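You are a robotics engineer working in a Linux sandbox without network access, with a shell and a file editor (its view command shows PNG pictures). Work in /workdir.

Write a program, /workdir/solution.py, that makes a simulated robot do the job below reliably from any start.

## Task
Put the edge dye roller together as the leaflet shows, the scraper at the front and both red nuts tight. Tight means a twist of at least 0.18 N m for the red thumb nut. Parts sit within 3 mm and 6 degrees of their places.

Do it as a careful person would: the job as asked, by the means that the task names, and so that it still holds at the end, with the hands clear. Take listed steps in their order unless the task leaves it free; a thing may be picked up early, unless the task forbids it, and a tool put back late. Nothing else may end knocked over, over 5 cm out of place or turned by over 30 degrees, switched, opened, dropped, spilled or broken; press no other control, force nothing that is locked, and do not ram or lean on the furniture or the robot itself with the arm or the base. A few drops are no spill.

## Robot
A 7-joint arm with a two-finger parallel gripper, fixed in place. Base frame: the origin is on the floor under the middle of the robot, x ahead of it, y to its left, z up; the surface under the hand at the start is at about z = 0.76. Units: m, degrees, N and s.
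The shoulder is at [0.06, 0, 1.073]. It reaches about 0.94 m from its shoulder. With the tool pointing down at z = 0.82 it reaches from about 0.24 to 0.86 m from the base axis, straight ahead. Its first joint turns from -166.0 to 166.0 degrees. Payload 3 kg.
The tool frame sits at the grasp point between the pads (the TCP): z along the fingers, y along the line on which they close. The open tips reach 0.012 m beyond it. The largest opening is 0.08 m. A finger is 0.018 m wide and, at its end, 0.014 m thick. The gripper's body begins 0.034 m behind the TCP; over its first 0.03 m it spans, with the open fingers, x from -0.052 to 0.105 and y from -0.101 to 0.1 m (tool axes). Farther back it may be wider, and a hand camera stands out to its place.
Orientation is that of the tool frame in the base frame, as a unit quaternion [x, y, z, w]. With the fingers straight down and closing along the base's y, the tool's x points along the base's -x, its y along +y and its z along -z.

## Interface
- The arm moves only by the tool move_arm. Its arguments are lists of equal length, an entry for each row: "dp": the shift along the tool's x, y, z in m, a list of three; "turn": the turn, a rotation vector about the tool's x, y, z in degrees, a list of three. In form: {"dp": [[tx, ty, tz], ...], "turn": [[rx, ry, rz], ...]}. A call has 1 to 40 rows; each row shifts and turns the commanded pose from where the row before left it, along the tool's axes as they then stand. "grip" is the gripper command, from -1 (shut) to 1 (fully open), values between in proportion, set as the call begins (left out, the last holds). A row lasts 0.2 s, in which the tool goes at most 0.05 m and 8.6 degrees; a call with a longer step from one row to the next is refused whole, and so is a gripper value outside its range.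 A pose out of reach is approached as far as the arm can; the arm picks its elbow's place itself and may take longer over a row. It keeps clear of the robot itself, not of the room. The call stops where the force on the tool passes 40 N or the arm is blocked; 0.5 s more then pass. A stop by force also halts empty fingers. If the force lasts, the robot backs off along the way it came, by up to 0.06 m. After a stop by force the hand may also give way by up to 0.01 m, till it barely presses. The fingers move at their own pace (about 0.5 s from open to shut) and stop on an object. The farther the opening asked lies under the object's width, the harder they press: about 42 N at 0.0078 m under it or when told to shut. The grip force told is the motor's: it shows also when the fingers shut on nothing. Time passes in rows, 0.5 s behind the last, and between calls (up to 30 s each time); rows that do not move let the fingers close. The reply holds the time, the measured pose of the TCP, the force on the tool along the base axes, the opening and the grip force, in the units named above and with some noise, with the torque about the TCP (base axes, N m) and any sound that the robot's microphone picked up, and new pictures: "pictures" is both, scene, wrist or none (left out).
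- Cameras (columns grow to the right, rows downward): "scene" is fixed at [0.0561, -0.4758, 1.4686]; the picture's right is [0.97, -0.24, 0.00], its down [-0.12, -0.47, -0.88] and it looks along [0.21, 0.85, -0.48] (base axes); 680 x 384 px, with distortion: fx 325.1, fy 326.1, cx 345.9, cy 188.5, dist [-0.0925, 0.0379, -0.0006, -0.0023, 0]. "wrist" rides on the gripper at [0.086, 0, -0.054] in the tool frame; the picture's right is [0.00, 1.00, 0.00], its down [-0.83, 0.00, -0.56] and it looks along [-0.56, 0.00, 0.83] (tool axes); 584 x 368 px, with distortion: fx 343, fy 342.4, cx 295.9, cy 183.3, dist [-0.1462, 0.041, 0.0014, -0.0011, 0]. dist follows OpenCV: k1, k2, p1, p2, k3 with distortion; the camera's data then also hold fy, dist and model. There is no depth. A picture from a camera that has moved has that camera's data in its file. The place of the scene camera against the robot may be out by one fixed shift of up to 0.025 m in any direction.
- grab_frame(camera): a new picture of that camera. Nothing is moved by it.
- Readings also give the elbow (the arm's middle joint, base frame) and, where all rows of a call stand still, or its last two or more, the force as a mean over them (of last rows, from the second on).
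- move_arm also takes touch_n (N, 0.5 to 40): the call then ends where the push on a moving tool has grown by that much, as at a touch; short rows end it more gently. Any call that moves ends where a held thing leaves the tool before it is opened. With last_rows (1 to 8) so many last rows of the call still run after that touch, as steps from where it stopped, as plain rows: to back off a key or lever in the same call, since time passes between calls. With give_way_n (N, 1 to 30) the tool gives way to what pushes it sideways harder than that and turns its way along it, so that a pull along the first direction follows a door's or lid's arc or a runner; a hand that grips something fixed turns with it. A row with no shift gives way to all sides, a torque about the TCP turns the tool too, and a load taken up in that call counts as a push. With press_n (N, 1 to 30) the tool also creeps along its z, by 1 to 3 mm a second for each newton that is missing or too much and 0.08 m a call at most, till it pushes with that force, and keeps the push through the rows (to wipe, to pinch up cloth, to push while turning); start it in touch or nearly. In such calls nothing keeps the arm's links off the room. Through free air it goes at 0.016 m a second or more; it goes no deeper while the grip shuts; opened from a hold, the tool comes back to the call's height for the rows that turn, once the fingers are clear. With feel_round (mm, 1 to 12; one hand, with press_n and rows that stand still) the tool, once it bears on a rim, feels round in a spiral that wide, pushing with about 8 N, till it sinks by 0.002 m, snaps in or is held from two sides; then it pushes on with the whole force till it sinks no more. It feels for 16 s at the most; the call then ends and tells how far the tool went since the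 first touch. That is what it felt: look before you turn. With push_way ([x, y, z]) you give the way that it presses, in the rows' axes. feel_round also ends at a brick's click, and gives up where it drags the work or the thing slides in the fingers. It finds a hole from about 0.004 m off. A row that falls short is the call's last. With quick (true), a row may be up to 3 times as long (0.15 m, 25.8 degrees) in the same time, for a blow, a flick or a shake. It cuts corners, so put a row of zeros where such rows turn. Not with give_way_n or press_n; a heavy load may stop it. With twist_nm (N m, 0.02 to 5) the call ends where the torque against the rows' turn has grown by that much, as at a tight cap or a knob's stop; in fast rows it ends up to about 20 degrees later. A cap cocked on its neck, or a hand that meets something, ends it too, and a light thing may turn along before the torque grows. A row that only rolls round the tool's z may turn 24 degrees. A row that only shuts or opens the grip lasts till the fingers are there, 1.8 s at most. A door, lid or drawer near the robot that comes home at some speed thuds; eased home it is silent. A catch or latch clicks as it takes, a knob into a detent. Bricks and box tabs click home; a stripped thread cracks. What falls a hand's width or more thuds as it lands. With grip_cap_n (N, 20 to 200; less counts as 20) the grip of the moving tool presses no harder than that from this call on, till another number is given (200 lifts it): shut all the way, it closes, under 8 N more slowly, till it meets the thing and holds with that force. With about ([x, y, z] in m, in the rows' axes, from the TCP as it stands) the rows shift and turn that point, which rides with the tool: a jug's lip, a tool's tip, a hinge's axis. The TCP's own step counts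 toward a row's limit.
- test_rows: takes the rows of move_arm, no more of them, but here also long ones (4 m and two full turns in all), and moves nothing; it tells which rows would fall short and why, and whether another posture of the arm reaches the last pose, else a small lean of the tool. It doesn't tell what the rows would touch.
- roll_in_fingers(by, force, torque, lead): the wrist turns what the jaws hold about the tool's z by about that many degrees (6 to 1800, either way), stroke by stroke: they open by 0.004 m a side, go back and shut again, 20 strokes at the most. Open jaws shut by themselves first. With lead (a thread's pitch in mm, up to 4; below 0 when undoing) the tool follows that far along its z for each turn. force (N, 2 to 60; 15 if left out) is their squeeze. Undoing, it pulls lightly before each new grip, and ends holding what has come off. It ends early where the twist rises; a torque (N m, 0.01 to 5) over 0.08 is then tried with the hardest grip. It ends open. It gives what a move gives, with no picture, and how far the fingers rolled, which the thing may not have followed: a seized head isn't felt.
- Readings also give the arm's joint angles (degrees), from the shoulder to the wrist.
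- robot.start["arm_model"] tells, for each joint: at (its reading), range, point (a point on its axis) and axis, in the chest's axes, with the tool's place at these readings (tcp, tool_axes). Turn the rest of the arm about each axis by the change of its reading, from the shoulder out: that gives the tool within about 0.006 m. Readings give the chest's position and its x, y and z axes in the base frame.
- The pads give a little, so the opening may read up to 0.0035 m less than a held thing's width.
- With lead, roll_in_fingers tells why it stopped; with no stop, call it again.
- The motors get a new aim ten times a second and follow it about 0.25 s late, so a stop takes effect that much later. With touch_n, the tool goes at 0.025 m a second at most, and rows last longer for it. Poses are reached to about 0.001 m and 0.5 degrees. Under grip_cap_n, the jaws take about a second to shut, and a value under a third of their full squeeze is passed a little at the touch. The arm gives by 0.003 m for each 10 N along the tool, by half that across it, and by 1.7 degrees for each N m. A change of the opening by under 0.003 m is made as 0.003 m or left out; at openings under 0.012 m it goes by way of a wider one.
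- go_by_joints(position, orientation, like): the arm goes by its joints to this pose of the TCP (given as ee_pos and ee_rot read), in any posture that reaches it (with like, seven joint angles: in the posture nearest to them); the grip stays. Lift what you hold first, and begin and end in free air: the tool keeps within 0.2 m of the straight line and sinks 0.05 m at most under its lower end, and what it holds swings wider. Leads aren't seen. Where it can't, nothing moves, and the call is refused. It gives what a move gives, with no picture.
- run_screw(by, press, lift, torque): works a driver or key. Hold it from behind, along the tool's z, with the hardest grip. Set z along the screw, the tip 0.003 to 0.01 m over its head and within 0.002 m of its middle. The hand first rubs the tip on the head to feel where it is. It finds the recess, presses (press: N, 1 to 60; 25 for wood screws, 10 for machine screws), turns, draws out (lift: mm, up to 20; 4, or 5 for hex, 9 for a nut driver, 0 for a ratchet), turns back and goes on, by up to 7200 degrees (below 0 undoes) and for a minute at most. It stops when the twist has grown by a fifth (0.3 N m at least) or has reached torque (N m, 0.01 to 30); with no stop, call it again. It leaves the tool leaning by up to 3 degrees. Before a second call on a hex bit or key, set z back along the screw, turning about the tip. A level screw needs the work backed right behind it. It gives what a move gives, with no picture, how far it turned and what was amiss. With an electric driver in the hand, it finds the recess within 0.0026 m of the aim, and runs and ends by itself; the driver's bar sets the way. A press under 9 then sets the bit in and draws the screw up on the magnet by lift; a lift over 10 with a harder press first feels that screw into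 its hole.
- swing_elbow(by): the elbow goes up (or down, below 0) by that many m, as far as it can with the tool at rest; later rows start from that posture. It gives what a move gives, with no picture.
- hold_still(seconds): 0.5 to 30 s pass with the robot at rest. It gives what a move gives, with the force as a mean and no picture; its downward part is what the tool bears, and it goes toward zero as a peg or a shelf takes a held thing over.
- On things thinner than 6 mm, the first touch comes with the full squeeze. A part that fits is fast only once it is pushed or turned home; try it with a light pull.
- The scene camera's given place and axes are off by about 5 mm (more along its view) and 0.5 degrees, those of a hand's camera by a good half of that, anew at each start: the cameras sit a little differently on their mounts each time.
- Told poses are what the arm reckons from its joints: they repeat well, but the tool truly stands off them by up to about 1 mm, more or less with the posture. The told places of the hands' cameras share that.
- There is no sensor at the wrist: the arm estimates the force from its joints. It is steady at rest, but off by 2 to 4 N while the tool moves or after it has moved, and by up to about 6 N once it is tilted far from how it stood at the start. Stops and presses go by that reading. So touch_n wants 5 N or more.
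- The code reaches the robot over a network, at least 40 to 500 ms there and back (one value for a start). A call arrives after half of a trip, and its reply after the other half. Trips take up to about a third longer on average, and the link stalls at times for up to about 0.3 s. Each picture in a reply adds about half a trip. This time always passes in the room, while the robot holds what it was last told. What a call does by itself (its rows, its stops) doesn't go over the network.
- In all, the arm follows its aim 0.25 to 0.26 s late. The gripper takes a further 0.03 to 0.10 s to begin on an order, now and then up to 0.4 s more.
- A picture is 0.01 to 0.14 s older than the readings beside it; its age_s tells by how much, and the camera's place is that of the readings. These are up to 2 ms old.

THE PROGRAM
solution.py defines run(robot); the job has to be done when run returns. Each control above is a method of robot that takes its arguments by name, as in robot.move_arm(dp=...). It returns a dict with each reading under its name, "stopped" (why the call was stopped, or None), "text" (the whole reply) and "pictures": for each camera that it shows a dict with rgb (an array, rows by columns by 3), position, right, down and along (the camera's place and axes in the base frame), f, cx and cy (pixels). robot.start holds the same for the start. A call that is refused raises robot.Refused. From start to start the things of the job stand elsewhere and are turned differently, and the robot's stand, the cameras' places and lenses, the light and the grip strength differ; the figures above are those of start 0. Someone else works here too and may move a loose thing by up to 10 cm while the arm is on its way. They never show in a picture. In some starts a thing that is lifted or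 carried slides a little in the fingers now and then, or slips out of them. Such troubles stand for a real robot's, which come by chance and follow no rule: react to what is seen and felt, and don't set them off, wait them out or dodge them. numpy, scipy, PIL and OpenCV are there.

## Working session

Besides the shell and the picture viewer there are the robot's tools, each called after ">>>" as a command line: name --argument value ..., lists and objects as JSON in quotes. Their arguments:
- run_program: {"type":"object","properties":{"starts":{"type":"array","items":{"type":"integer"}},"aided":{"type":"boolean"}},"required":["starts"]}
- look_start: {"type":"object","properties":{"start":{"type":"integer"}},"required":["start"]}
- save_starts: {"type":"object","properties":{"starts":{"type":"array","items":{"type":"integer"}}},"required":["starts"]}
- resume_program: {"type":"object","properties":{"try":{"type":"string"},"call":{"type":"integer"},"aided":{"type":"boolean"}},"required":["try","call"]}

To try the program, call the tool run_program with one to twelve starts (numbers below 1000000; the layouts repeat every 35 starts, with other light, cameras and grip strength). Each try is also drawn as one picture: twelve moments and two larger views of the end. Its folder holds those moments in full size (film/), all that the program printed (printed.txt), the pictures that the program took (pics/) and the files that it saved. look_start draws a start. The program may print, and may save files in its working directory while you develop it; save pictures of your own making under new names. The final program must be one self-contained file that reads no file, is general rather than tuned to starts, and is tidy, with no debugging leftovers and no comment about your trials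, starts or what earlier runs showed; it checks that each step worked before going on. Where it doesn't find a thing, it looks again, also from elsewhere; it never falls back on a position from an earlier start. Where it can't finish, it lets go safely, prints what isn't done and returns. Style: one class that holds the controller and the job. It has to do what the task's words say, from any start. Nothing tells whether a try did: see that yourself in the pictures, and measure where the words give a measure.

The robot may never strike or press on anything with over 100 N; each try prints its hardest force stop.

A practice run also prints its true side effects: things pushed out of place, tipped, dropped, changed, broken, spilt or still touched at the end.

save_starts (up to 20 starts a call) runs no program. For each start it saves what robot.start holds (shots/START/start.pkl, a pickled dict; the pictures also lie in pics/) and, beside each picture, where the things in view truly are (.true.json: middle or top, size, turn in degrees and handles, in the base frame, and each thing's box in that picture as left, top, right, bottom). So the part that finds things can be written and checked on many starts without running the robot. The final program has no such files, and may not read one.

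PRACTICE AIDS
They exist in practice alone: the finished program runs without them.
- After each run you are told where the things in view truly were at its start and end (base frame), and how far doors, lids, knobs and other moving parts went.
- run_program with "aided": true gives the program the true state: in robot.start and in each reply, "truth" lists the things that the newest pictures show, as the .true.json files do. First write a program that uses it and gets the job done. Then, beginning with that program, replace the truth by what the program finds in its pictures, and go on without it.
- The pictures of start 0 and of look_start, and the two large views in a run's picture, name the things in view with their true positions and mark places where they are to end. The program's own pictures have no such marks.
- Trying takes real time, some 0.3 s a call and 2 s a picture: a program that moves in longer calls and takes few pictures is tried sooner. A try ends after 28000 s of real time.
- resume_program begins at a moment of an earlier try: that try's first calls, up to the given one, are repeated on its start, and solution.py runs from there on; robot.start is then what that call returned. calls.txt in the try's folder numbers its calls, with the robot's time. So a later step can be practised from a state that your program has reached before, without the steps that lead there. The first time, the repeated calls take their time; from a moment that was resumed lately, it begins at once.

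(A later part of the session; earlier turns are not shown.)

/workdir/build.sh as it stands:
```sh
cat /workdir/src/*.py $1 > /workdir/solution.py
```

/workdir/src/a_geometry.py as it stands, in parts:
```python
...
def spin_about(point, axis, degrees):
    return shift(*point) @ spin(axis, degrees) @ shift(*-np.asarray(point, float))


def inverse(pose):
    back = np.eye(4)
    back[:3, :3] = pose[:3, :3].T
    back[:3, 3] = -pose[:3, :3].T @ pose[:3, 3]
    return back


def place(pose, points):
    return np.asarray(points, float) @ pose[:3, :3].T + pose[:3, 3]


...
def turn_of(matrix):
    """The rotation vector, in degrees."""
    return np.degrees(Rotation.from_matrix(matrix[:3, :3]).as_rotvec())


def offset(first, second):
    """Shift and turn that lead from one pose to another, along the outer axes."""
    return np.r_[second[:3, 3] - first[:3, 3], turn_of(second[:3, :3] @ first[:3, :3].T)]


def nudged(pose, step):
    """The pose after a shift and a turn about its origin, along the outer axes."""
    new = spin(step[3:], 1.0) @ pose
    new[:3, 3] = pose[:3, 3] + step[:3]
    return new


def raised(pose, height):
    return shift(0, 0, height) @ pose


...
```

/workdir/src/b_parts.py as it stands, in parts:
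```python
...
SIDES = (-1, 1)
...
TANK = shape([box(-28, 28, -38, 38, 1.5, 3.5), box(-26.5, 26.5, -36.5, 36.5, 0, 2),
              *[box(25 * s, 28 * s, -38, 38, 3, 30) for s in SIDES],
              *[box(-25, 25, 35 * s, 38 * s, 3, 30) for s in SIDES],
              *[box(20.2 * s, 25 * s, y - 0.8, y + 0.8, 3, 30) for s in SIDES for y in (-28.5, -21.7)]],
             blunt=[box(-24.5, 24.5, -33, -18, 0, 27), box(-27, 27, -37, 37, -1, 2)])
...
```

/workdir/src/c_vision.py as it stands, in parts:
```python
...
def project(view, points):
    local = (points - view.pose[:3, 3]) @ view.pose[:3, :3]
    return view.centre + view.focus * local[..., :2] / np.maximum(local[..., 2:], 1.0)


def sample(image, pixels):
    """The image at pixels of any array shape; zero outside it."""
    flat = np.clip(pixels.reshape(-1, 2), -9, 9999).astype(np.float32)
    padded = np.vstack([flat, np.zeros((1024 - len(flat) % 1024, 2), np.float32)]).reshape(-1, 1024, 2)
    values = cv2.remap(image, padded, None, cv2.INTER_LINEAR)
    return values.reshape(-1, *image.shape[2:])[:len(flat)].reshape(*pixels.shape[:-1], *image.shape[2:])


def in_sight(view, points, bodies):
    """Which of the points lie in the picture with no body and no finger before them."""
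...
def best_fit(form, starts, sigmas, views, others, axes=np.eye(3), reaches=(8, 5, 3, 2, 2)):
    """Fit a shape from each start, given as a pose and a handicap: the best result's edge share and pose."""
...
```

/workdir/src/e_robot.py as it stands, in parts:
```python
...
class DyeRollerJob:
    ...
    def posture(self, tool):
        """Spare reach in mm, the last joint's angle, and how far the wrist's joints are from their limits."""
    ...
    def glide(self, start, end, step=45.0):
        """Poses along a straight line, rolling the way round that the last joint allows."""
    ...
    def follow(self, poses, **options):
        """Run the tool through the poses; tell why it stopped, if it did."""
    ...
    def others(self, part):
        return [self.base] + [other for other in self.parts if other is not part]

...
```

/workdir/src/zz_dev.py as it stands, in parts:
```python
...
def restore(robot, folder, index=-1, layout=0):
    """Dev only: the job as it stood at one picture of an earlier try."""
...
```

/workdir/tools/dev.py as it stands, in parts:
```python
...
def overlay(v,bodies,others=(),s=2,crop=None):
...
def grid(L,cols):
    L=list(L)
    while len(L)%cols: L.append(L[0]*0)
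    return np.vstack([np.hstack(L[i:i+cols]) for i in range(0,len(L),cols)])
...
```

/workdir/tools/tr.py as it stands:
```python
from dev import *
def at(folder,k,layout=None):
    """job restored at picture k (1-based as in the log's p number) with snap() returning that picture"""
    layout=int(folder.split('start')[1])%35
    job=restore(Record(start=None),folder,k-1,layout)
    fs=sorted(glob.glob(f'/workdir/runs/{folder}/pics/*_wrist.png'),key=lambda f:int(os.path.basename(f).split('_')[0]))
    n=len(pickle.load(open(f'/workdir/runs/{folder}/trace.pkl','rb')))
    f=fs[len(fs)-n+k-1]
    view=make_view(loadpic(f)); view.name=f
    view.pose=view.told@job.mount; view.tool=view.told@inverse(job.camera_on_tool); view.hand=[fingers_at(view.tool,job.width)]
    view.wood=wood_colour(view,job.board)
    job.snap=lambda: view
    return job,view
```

```bash
cd /workdir && for s in 3 8 2 5; do head -24 runs/020_start$s/log.txt | grep -v "^\[c[0-9]* p[0-9]*\]    " ; done; cd tools; python - <<'E'
from tr import *
job,v1=at('020_start8',10); job,v2=at('020_start8',11)
part=job.parts[0]; views=[v1,v2]; L=[]
for ax,a in ((Z,0),(Z,180),(X,180),(Y,180)):
    sh,pose=best_fit(part.form,[(part.pose@spin_about(part.form.middle,ax,a),0)],(4,4,2,3,3,4),views,job.others(part))
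    b=Record(form=part.form,pose=pose); print(ax,a,sh,offset(part.pose,pose))
    L+= [overlay(v,[b],job.others(part),s=2,crop=(place(pose,part.form.middle),(450,400))) for v in views]
cv2.imwrite('/workdir/view/a.png',grid(L,4))
E
```

```text
[c10 p5] base [606.44 296.03 769.85] [ -0.01  -0.   -44.95] mount [-0.5   1.37 -5.46  0.13 -0.06  0.2 ] 0.6
[c22 p11] inspect roller 0.55 [-0.11  0.04  0.23 -0.11  0.22 -0.13]
[c26 p13] inspect bearing block 0.57 [ 25.14 -36.75  -0.04   4.18  -1.84 179.63]
[c30 p15] inspect dye tank 0.75 [ -0.1    0.16  32.59 -35.19 176.04  -1.21]
[c30 p15] PARK dye tank 30.84 3.74 74 [  0.    25.38   3.14  32.85  32.85 -85.58] [-245.51  -24.37   38.02   61.5   -80.21  -80.22]
[c33 p16] refit dye tank 0.76 [ 0.01 -0.51 -0.17  0.41 -0.07  0.1 ]
[c37 p16] gripped 55.6 32.5 [ 0.6 -0.9  1.3] [-0.41 -0.22  0.    0.09  0.28 -0.27]
[c40 p17] sight dye tank 0.65 [-1.47 -0.55  0.21  0.23  0.68 -0.1 ]
[c10 p5] base [606.27 437.56 770.47] [  0.     0.   -44.85] mount [-1.1   0.79  2.97 -0.17  0.05 -0.29] 0.65
[c22 p11] inspect dye tank 0.75 [  -0.14    0.02   31.68 -162.28  -77.16   -0.61]
[c22 p11] NO GRASP dye tank
[c26 p13] inspect bearing block 0.7 [-0.12  0.06 -0.19 -0.15  0.16  0.04]
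[c26 p13] PARK bearing block 6.64 8.0 32 [  0.     0.    26.   127.28 127.28   0.  ] [-260.      7.7    -0.01   -0.     -0.    104.85]
[c29 p14] refit bearing block 0.74 [ 0.18 -0.48  0.04  0.14 -0.29  0.04]
[c34 p14] gripped 13.9 36.3 [-1.7  0.1  3.2] [-0.39  0.32  0.48  0.1   0.07  0.06]
[c10 p5] base [534.31 366.21 769.77] [ -0.   -0.  -44.9] mount [ 0.9   1.08  3.45 -0.02  0.04 -0.09] 0.66
[c22 p11] inspect dye tank 0.77 [  -6.56   -6.52   30.53  122.03 -132.2    -2.16]
[c22 p11] PARK dye tank 26.86 8.0 74 [  0.    14.86   4.62  37.5   37.5  -84.22] [-245.52  -84.38   38.01   61.47  -80.24  -80.25]
[c25 p12] refit dye tank 0.77 [ 0.03  0.37  0.17 -0.14 -0.23 -0.11]
[c28 p12] gripped 55.6 25.0 [-0.2 -1.7 -1.3] [-0.52  0.4  -0.06  0.06  0.12 -0.1 ]
[c30 p12] MISHAP the hand did not get there (None)
[c31 p12] ASIDE FAILED no place to set the dye tank down
[c10 p5] base [ 837.86 -120.24  770.69] [ -0.     0.01 -89.89] mount [ 1.39  1.81  1.59 -0.05 -0.17  0.19] 0.63
[c22 p11] inspect dye tank 0.75 [ -1.03  -0.3   31.95  -0.36 179.65   0.25]
[c22 p11] NO GRASP dye tank
[c26 p13] inspect bearing block 0.71 [-0.37 -0.17  0.39 -0.02  0.05  0.06]
[c26 p13] PARK bearing block 6.57 8.0 32 [   0.      0.     30.    127.28 -127.28    0.  ] [-260.      7.7    -0.02    0.     -0.     29.89]
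[c29 p14] refit bearing block 0.76 [ 0.74  0.03 -1.06  0.16 -0.27 -0.13]
[c34 p14] gripped 13.8 40.7 [-1.6 -0.2 -0.8] [ 0.05  0.14  0.02 -0.2  -0.29  0.28]
[c37 p15] sight bearing block 0.66 [ 0.59  0.06  0.17  0.1   0.02 -0.12]
[0. 0. 1.] 0 0.6717916824419605 [-0.07  0.25  0.02  0.25  0.05  0.07]
[0. 0. 1.] 180 0.637330213251381 [  -0.04    0.23    0.02    0.27    0.81 -179.97]
[1. 0. 0.] 180 0.7446117282470314 [ -0.14   0.02  31.68 -77.27 162.52   0.74]
[0. 1. 0.] 180 0.7446117303382231 [  -0.14    0.02   31.68 -162.28  -77.16   -0.61]
```

View /workdir/view/a.png

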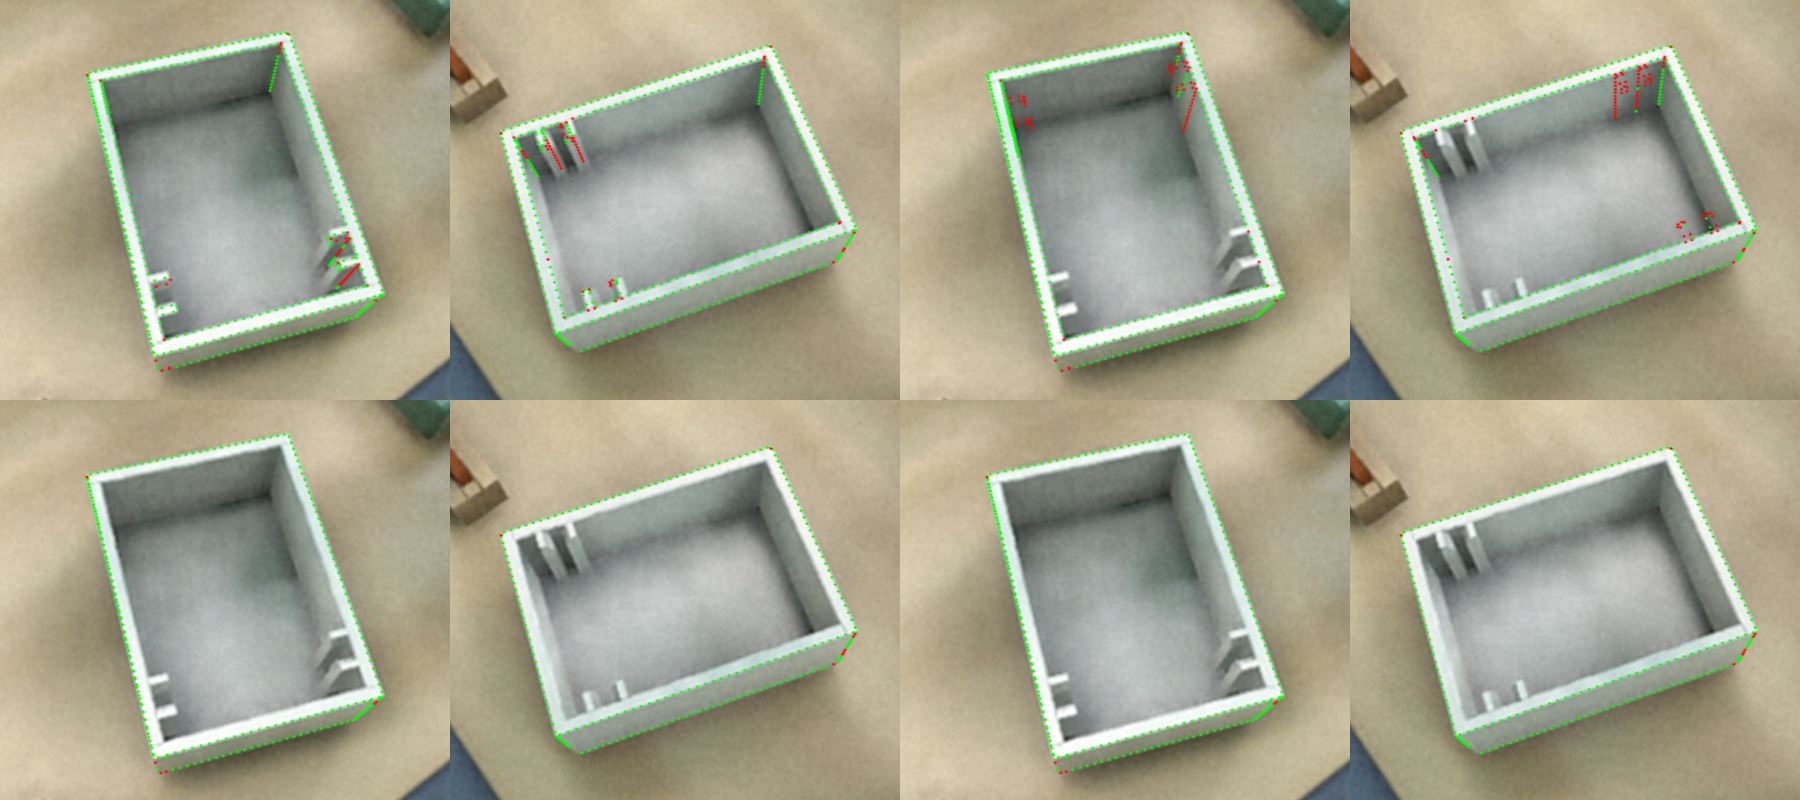

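```bash
cd /workdir && sed -n 28,34p runs/020_start2/calls.txt | cut -c1-420; grep -n "stopped" runs/020_start*/log.txt | cut -c1-220 | head -20; cd tools; python - <<'E'
from tr import *
L=[]
for f,ks in (('020_start8',(10,11)),('020_start5',(10,11)),('020_start3',(14,15))):
    views=[at(f,k)[1] for k in ks]; job=at(f,ks[1])[0]
    part=[p for p in job.parts if p.kind.name=='dye tank'][0]
    sh,pose=best_fit(part.form,[(part.pose,0)],(4,4,2,3,3,4),views,job.others(part))
    b=Record(form=part.form,pose=pose)
    L+= [overlay(v,[b],job.others(part),s=5,crop=(place(pose,(0,-25,25)),(600,600))) for v in views]
cv2.imwrite('/workdir/view/a.png',grid(L,3))
E
```

```text
28 103.8 s move_arm
29 105.7 s move_arm
30 110.2 s move_arm
31 111.8 s move_arm
runs/020_start5/log.txt:54:[c99 p32]    stopped: stopped in row 4: the held thing left the tool; the commanded pose is now the measured one [-0.1 -0.4 -0.4]
runs/020_start5/log.txt:177:[c326 p99]    stopped: stopped in row 3: the force on the tool changed by as much as was asked; the commanded pose now lies on the ro [ 0.8 -1.8 -0.3]
runs/020_start8/log.txt:24:[c36 p14]    stopped: stopped in row 8: the held thing left the tool; the commanded pose is now the measured one [-2.1  1.2  0.6]
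runs/020_start8/log.txt:132:[c221 p72]    stopped: stopped in row 3: the force on the tool changed by as much as was asked; the commanded pose now lies on the ro [-2.2 -0.1  1.9]
```

View /workdir/view/a.png

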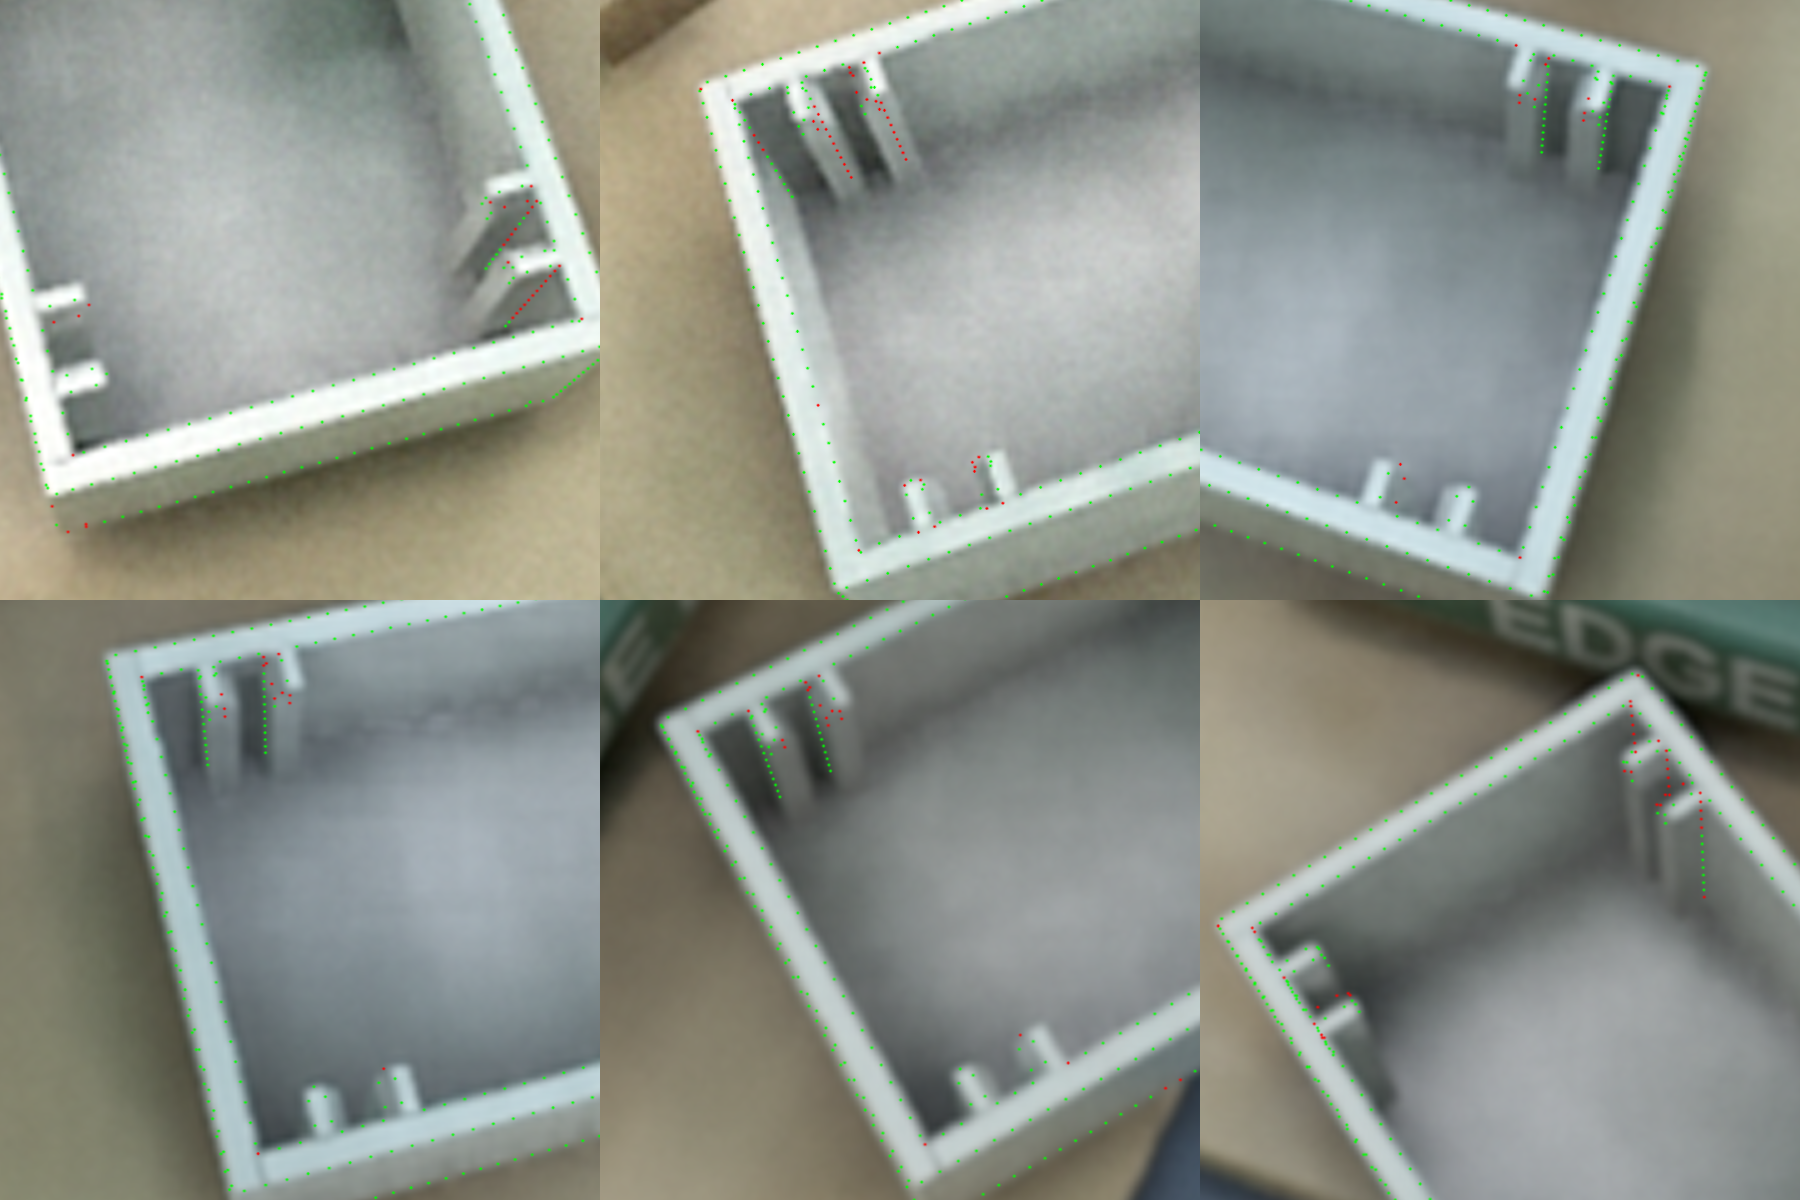

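```bash
cd /workdir/tools; export OMP_NUM_THREADS=1 OPENBLAS_NUM_THREADS=1; cat > t9.py <<'E'
from tr import *
from scipy.optimize import minimize
D=[]
for f,ks in (('020_start8',(10,11)),('020_start5',(10,11)),('020_start3',(14,15)),('020_start2',(10,11))):
    views=[at(f,k)[1] for k in ks]; job=at(f,ks[1])[0]
    part=[p for p in job.parts if p.kind.name=='dye tank'][0]
    sh,pose=best_fit(part.form,[(part.pose,0)],(4,4,2,3,3,4),views,job.others(part))
    D+=[(v,pose) for v in views]
def score(p):
    y1,y2,h,z,x=p; tot=0
    for v,pose in D:
        for s in SIDES:
            for y in (y1,y2):
                ins=np.array([(xx*s,y+d*h,z) for xx in np.linspace(x+.5,23.5,5) for d in (-1,1)]+[(x*s,y+d*h,z) for d in(-.4,0,.4)])
                n=np.array([(0,d,0) for xx in range(5) for d in (-1,1)]+[(-s,0,0)]*3)
                ok=in_sight(v,place(pose,ins+(0,0,1.2)),[Record(form=TANK,pose=pose)])
                a=sample(v.tone,project(v,place(pose,ins-.35*n))).mean(1); b=sample(v.tone,project(v,place(pose,ins+.35*n))).mean(1)
                tot+=((a-b)*ok).sum()
    return -tot
for st in ([-28.5,-21.5,1,29,20],[-28,-21,1,28,20]):
    r=minimize(score,st,method='Nelder-Mead',options=dict(initial_simplex=np.array(st)+np.vstack([np.zeros(5),.4*np.eye(5)]),xatol=.03,fatol=1)); print(r.x,r.fun)
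E
python t9.py
```

```text
[-28.53 -20.25   0.92  30.14  20.35] -13721.9990234375
[-28.55 -20.27   0.92  30.11  20.36] -13716.9365234375
```

```bash
cd /workdir && cat > exp/r1.py <<'E'


def run(robot):
    job = restore(robot, "020_start2", 11, 2)
    part = job.parts[0]
    tool = job.tool
    print(robot.start.get("text"))
    print("posture", job.posture(tool))
    def test(poses):
        before, steps = job.tool, []
        for p in poses:
            steps.append(inverse(before) @ p); before = p
        r = robot.test_rows(dp=[(s[:3, 3] / 1000).tolist() for s in steps], turn=[turn_of(s).tolist() for s in steps])
        print({k: v for k, v in r.items() if k != "pictures"})
    goal = nudged(np.eye(4), np.array([-245.52, -84.38, 38.01, 61.47, -80.24, -80.25]))
    grasp = nudged(np.eye(4), np.array([0., 14.86, 4.62, 37.5, 37.5, -84.22]))
    target = raised(job.base.pose @ goal @ grasp, 22)
    print(target, job.posture(target), offset(tool, target))
    test([raised(tool, 40)])
    poses = job.glide(tool, target)
    print([np.round(job.posture(p)).tolist() for p in poses])
    test(poses)
    job.follow(poses); print(job.reply["text"]); print(offset(job.tool, target))
E
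sh build.sh exp/r1.py
```

```text
(no output)
```

>>> resume_program --try "020_start2" --call 29

```text
start 2: the program ran to its end; ended at 110 s after 3 calls; force stops 0; side effects: dr tank is still touched; picture: runs/021_start2/film.png
truly, at the start (base frame, m): dye tank middle [0.438, 0.263, 0.783], turned 42.0 degrees; orange scraper middle [0.288, 0.486, 0.788], turned -45.0 degrees; bearing block middle [0.305, 0.566, 0.791], turned -28.0 degrees; bearing block middle [0.334, 0.442, 0.791], turned 124.0 degrees; brass roller middle [0.595, 0.186, 0.794], turned -45.0 degrees; fence plate middle [0.67, 0.26, 0.777], turned -45.0 degrees; red thumb nut middle [0.671, 0.135, 0.781], turned -43.0 degrees; red thumb nut middle [0.74, 0.182, 0.781], turned -45.0 degrees; dye roller base middle [0.535, 0.366, 0.81], turned -45.0 degrees; dye roller board middle [0.514, 0.345, 0.778], turned -45.0 degrees
truly, at the end (base frame, m): dye tank middle [0.305, 0.476, 0.831], turned 30.0 degrees; bearing block middle [0.326, 0.454, 0.782], turned 127.0 degrees; brass roller middle [0.595, 0.186, 0.794], turned -45.0 degrees; fence plate middle [0.67, 0.26, 0.777], turned -45.0 degrees; red thumb nut middle [0.671, 0.135, 0.781], turned -43.0 degrees; red thumb nut middle [0.74, 0.182, 0.781], turned -45.0 degrees; dye roller board middle [0.514, 0.345, 0.778], turned -45.0 degrees; dye roller base middle [0.535, 0.366, 0.81], turned -45.0 degrees; suede shoulder bag middle [0.559, 0.79, 0.788]
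t: 105.7
ee_pos: [0.4243, 0.2721, 0.8256]
ee_rot: [0.806, -0.42, 0.415, 0.038]
wrist_force: [-2.1, -1.6, -2.9]
torque: [0.04, -0.34, -0.12]
gripper_width: 0.0556
grip_force: 24.6
joint angles: [58.1, 17.9, -8.7, 141.5, -78.2, 47.4, -5.7]
elbow: [0.1632, 0.142, 1.349]
joints allow a turn about the tool's z of: [120.0, -200.0]
chest position: [-0.0001, -0.0002, 1.0731]
chest axes: [[1.0, 0.0, 0.0001], [0.0, 1.0, 0.0001], [-0.0001, -0.0001, 1.0]]
posture (np.float64(325.64794629450665), np.float64(-4.453953887541331), np.float64(31.235514384098355))
[[ 3.71666137e-01 -8.65971182e-01 -3.34601545e-01  2.98531950e+02]
 [-6.43557970e-01 -5.00093902e-01  5.79430090e-01  4.83763596e+02]
 [-6.69101952e-01 -1.90518936e-05 -7.43170624e-01  8.44637789e+02]
 [ 0.00000000e+00  0.00000000e+00  0.00000000e+00  1.00000000e+00]] (np.float64(275.8687000320102), np.float64(-137.86893052061774), np.float64(31.42853702388618)) [-125.76804954  211.66359572   19.03778869   63.41903854   62.59555077
    3.29667217]
{'stopped': None, 'text': 'every row is in reach', 'every row is in reach': ''}
[[329.0, -6.0, 30.0], [331.0, -8.0, 29.0], [332.0, -11.0, 21.0], [332.0, -14.0, 14.0], [333.0, -19.0, 7.0], [355.0, -49.0, 0.0], [317.0, -123.0, 4.0], [303.0, -132.0, 10.0], [295.0, -134.0, 16.0], [286.0, -136.0, 24.0], [276.0, -138.0, 31.0]]
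{'stopped': None, 'text': 'every row is in reach', 'every row is in reach': ''}
t: 109.5
ee_pos: [0.3021, 0.4816, 0.8484]
ee_rot: [0.81, -0.468, -0.306, -0.179]
wrist_force: [1.9, -5.0, 7.2]
torque: [-0.25, -0.3, -0.1]
gripper_width: 0.0554
grip_force: 24.3
joint angles: [-12.3, 49.2, 62.5, 139.7, -10.6, 5.9, -72.7]
elbow: [0.3329, 0.015, 1.2509]
joints allow a turn about the tool's z of: [250.0, -180.0]
chest position: [-0.0001, -0.0003, 1.0731]
chest axes: [[1.0, -0.0001, 0.0001], [0.0001, 1.0, 0.0002], [-0.0001, -0.0002, 1.0]]
[-3.56804954  2.16359572 -3.76221131  0.32224906  0.41986156  0.12114361]
```

```bash
cd /workdir && cat > exp/r1.py <<'E'


def run(robot):
    print(robot.start.get("text"))
    print(robot.move_arm(dp=[[0,0,0]]*5, turn=[[0,0,0]]*5)["text"])
E
sh build.sh exp/r1.py
```

```text
(no output)
```

>>> resume_program --try "020_start2" --call 30

```text
start 2: the program ran to its end; ended at 112 s after 1 calls; force stops 0; side effects: dr tank is still touched; picture: runs/022_start2/film.png
truly, at the start (base frame, m): dye tank middle [0.438, 0.263, 0.783], turned 42.0 degrees; orange scraper middle [0.288, 0.486, 0.788], turned -45.0 degrees; bearing block middle [0.305, 0.566, 0.791], turned -28.0 degrees; bearing block middle [0.334, 0.442, 0.791], turned 124.0 degrees; brass roller middle [0.595, 0.186, 0.794], turned -45.0 degrees; fence plate middle [0.67, 0.26, 0.777], turned -45.0 degrees; red thumb nut middle [0.671, 0.135, 0.781], turned -43.0 degrees; red thumb nut middle [0.74, 0.182, 0.781], turned -45.0 degrees; dye roller base middle [0.535, 0.366, 0.81], turned -45.0 degrees; dye roller board middle [0.514, 0.345, 0.778], turned -45.0 degrees
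truly, at the end (base frame, m): dye tank middle [0.293, 0.496, 0.844], turned 30.0 degrees; orange scraper middle [0.288, 0.486, 0.787], turned -45.0 degrees; bearing block middle [0.305, 0.566, 0.791], turned -28.0 degrees; bearing block middle [0.334, 0.442, 0.791], turned 124.0 degrees; brass roller middle [0.595, 0.186, 0.794], turned -45.0 degrees; fence plate middle [0.67, 0.26, 0.777], turned -45.0 degrees; red thumb nut middle [0.671, 0.135, 0.781], turned -43.0 degrees; red thumb nut middle [0.74, 0.182, 0.781], turned -45.0 degrees; dye roller board middle [0.514, 0.345, 0.778], turned -45.0 degrees; dye roller base middle [0.535, 0.366, 0.81], turned -45.0 degrees; suede shoulder bag middle [0.559, 0.79, 0.788]
t: 110.2
ee_pos: [0.3002, 0.4841, 0.8543]
ee_rot: [0.808, -0.465, -0.314, -0.181]
wrist_force: [-1.7, 1.4, 24.2]
torque: [-0.12, 0.05, 0.06]
gripper_width: 0.0556
grip_force: 24.5
joint angles: [19.0, 24.2, 40.2, 133.1, 69.9, 24.3, -130.4]
elbow: [0.2202, 0.111, 1.335]
joints allow a turn about the tool's z of: [250.0, -180.0]
chest position: [-0.0003, -0.0005, 1.0731]
chest axes: [[1.0, 0.0, 0.0003], [0.0, 1.0, 0.0004], [-0.0003, -0.0004, 1.0]]
t: 112.0
ee_pos: [0.3, 0.4842, 0.8542]
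ee_rot: [0.808, -0.465, -0.314, -0.181]
wrist_force: [-2.0, 1.5, 24.3]
mean force: [-1.89, 1.4, 24.48]
torque: [-0.1, 0.05, 0.05]
gripper_width: 0.0556
grip_force: 24.8
joint angles: [19.0, 24.3, 40.3, 133.2, 70.0, 24.3, -130.4]
elbow: [0.2202, 0.111, 1.335]
joints allow a turn about the tool's z of: [250.0, -180.0]
chest position: [-0.0002, -0.0005, 1.0731]
chest axes: [[1.0, 0.0, 0.0002], [0.0, 1.0, 0.0004], [-0.0002, -0.0004, 1.0]]
```

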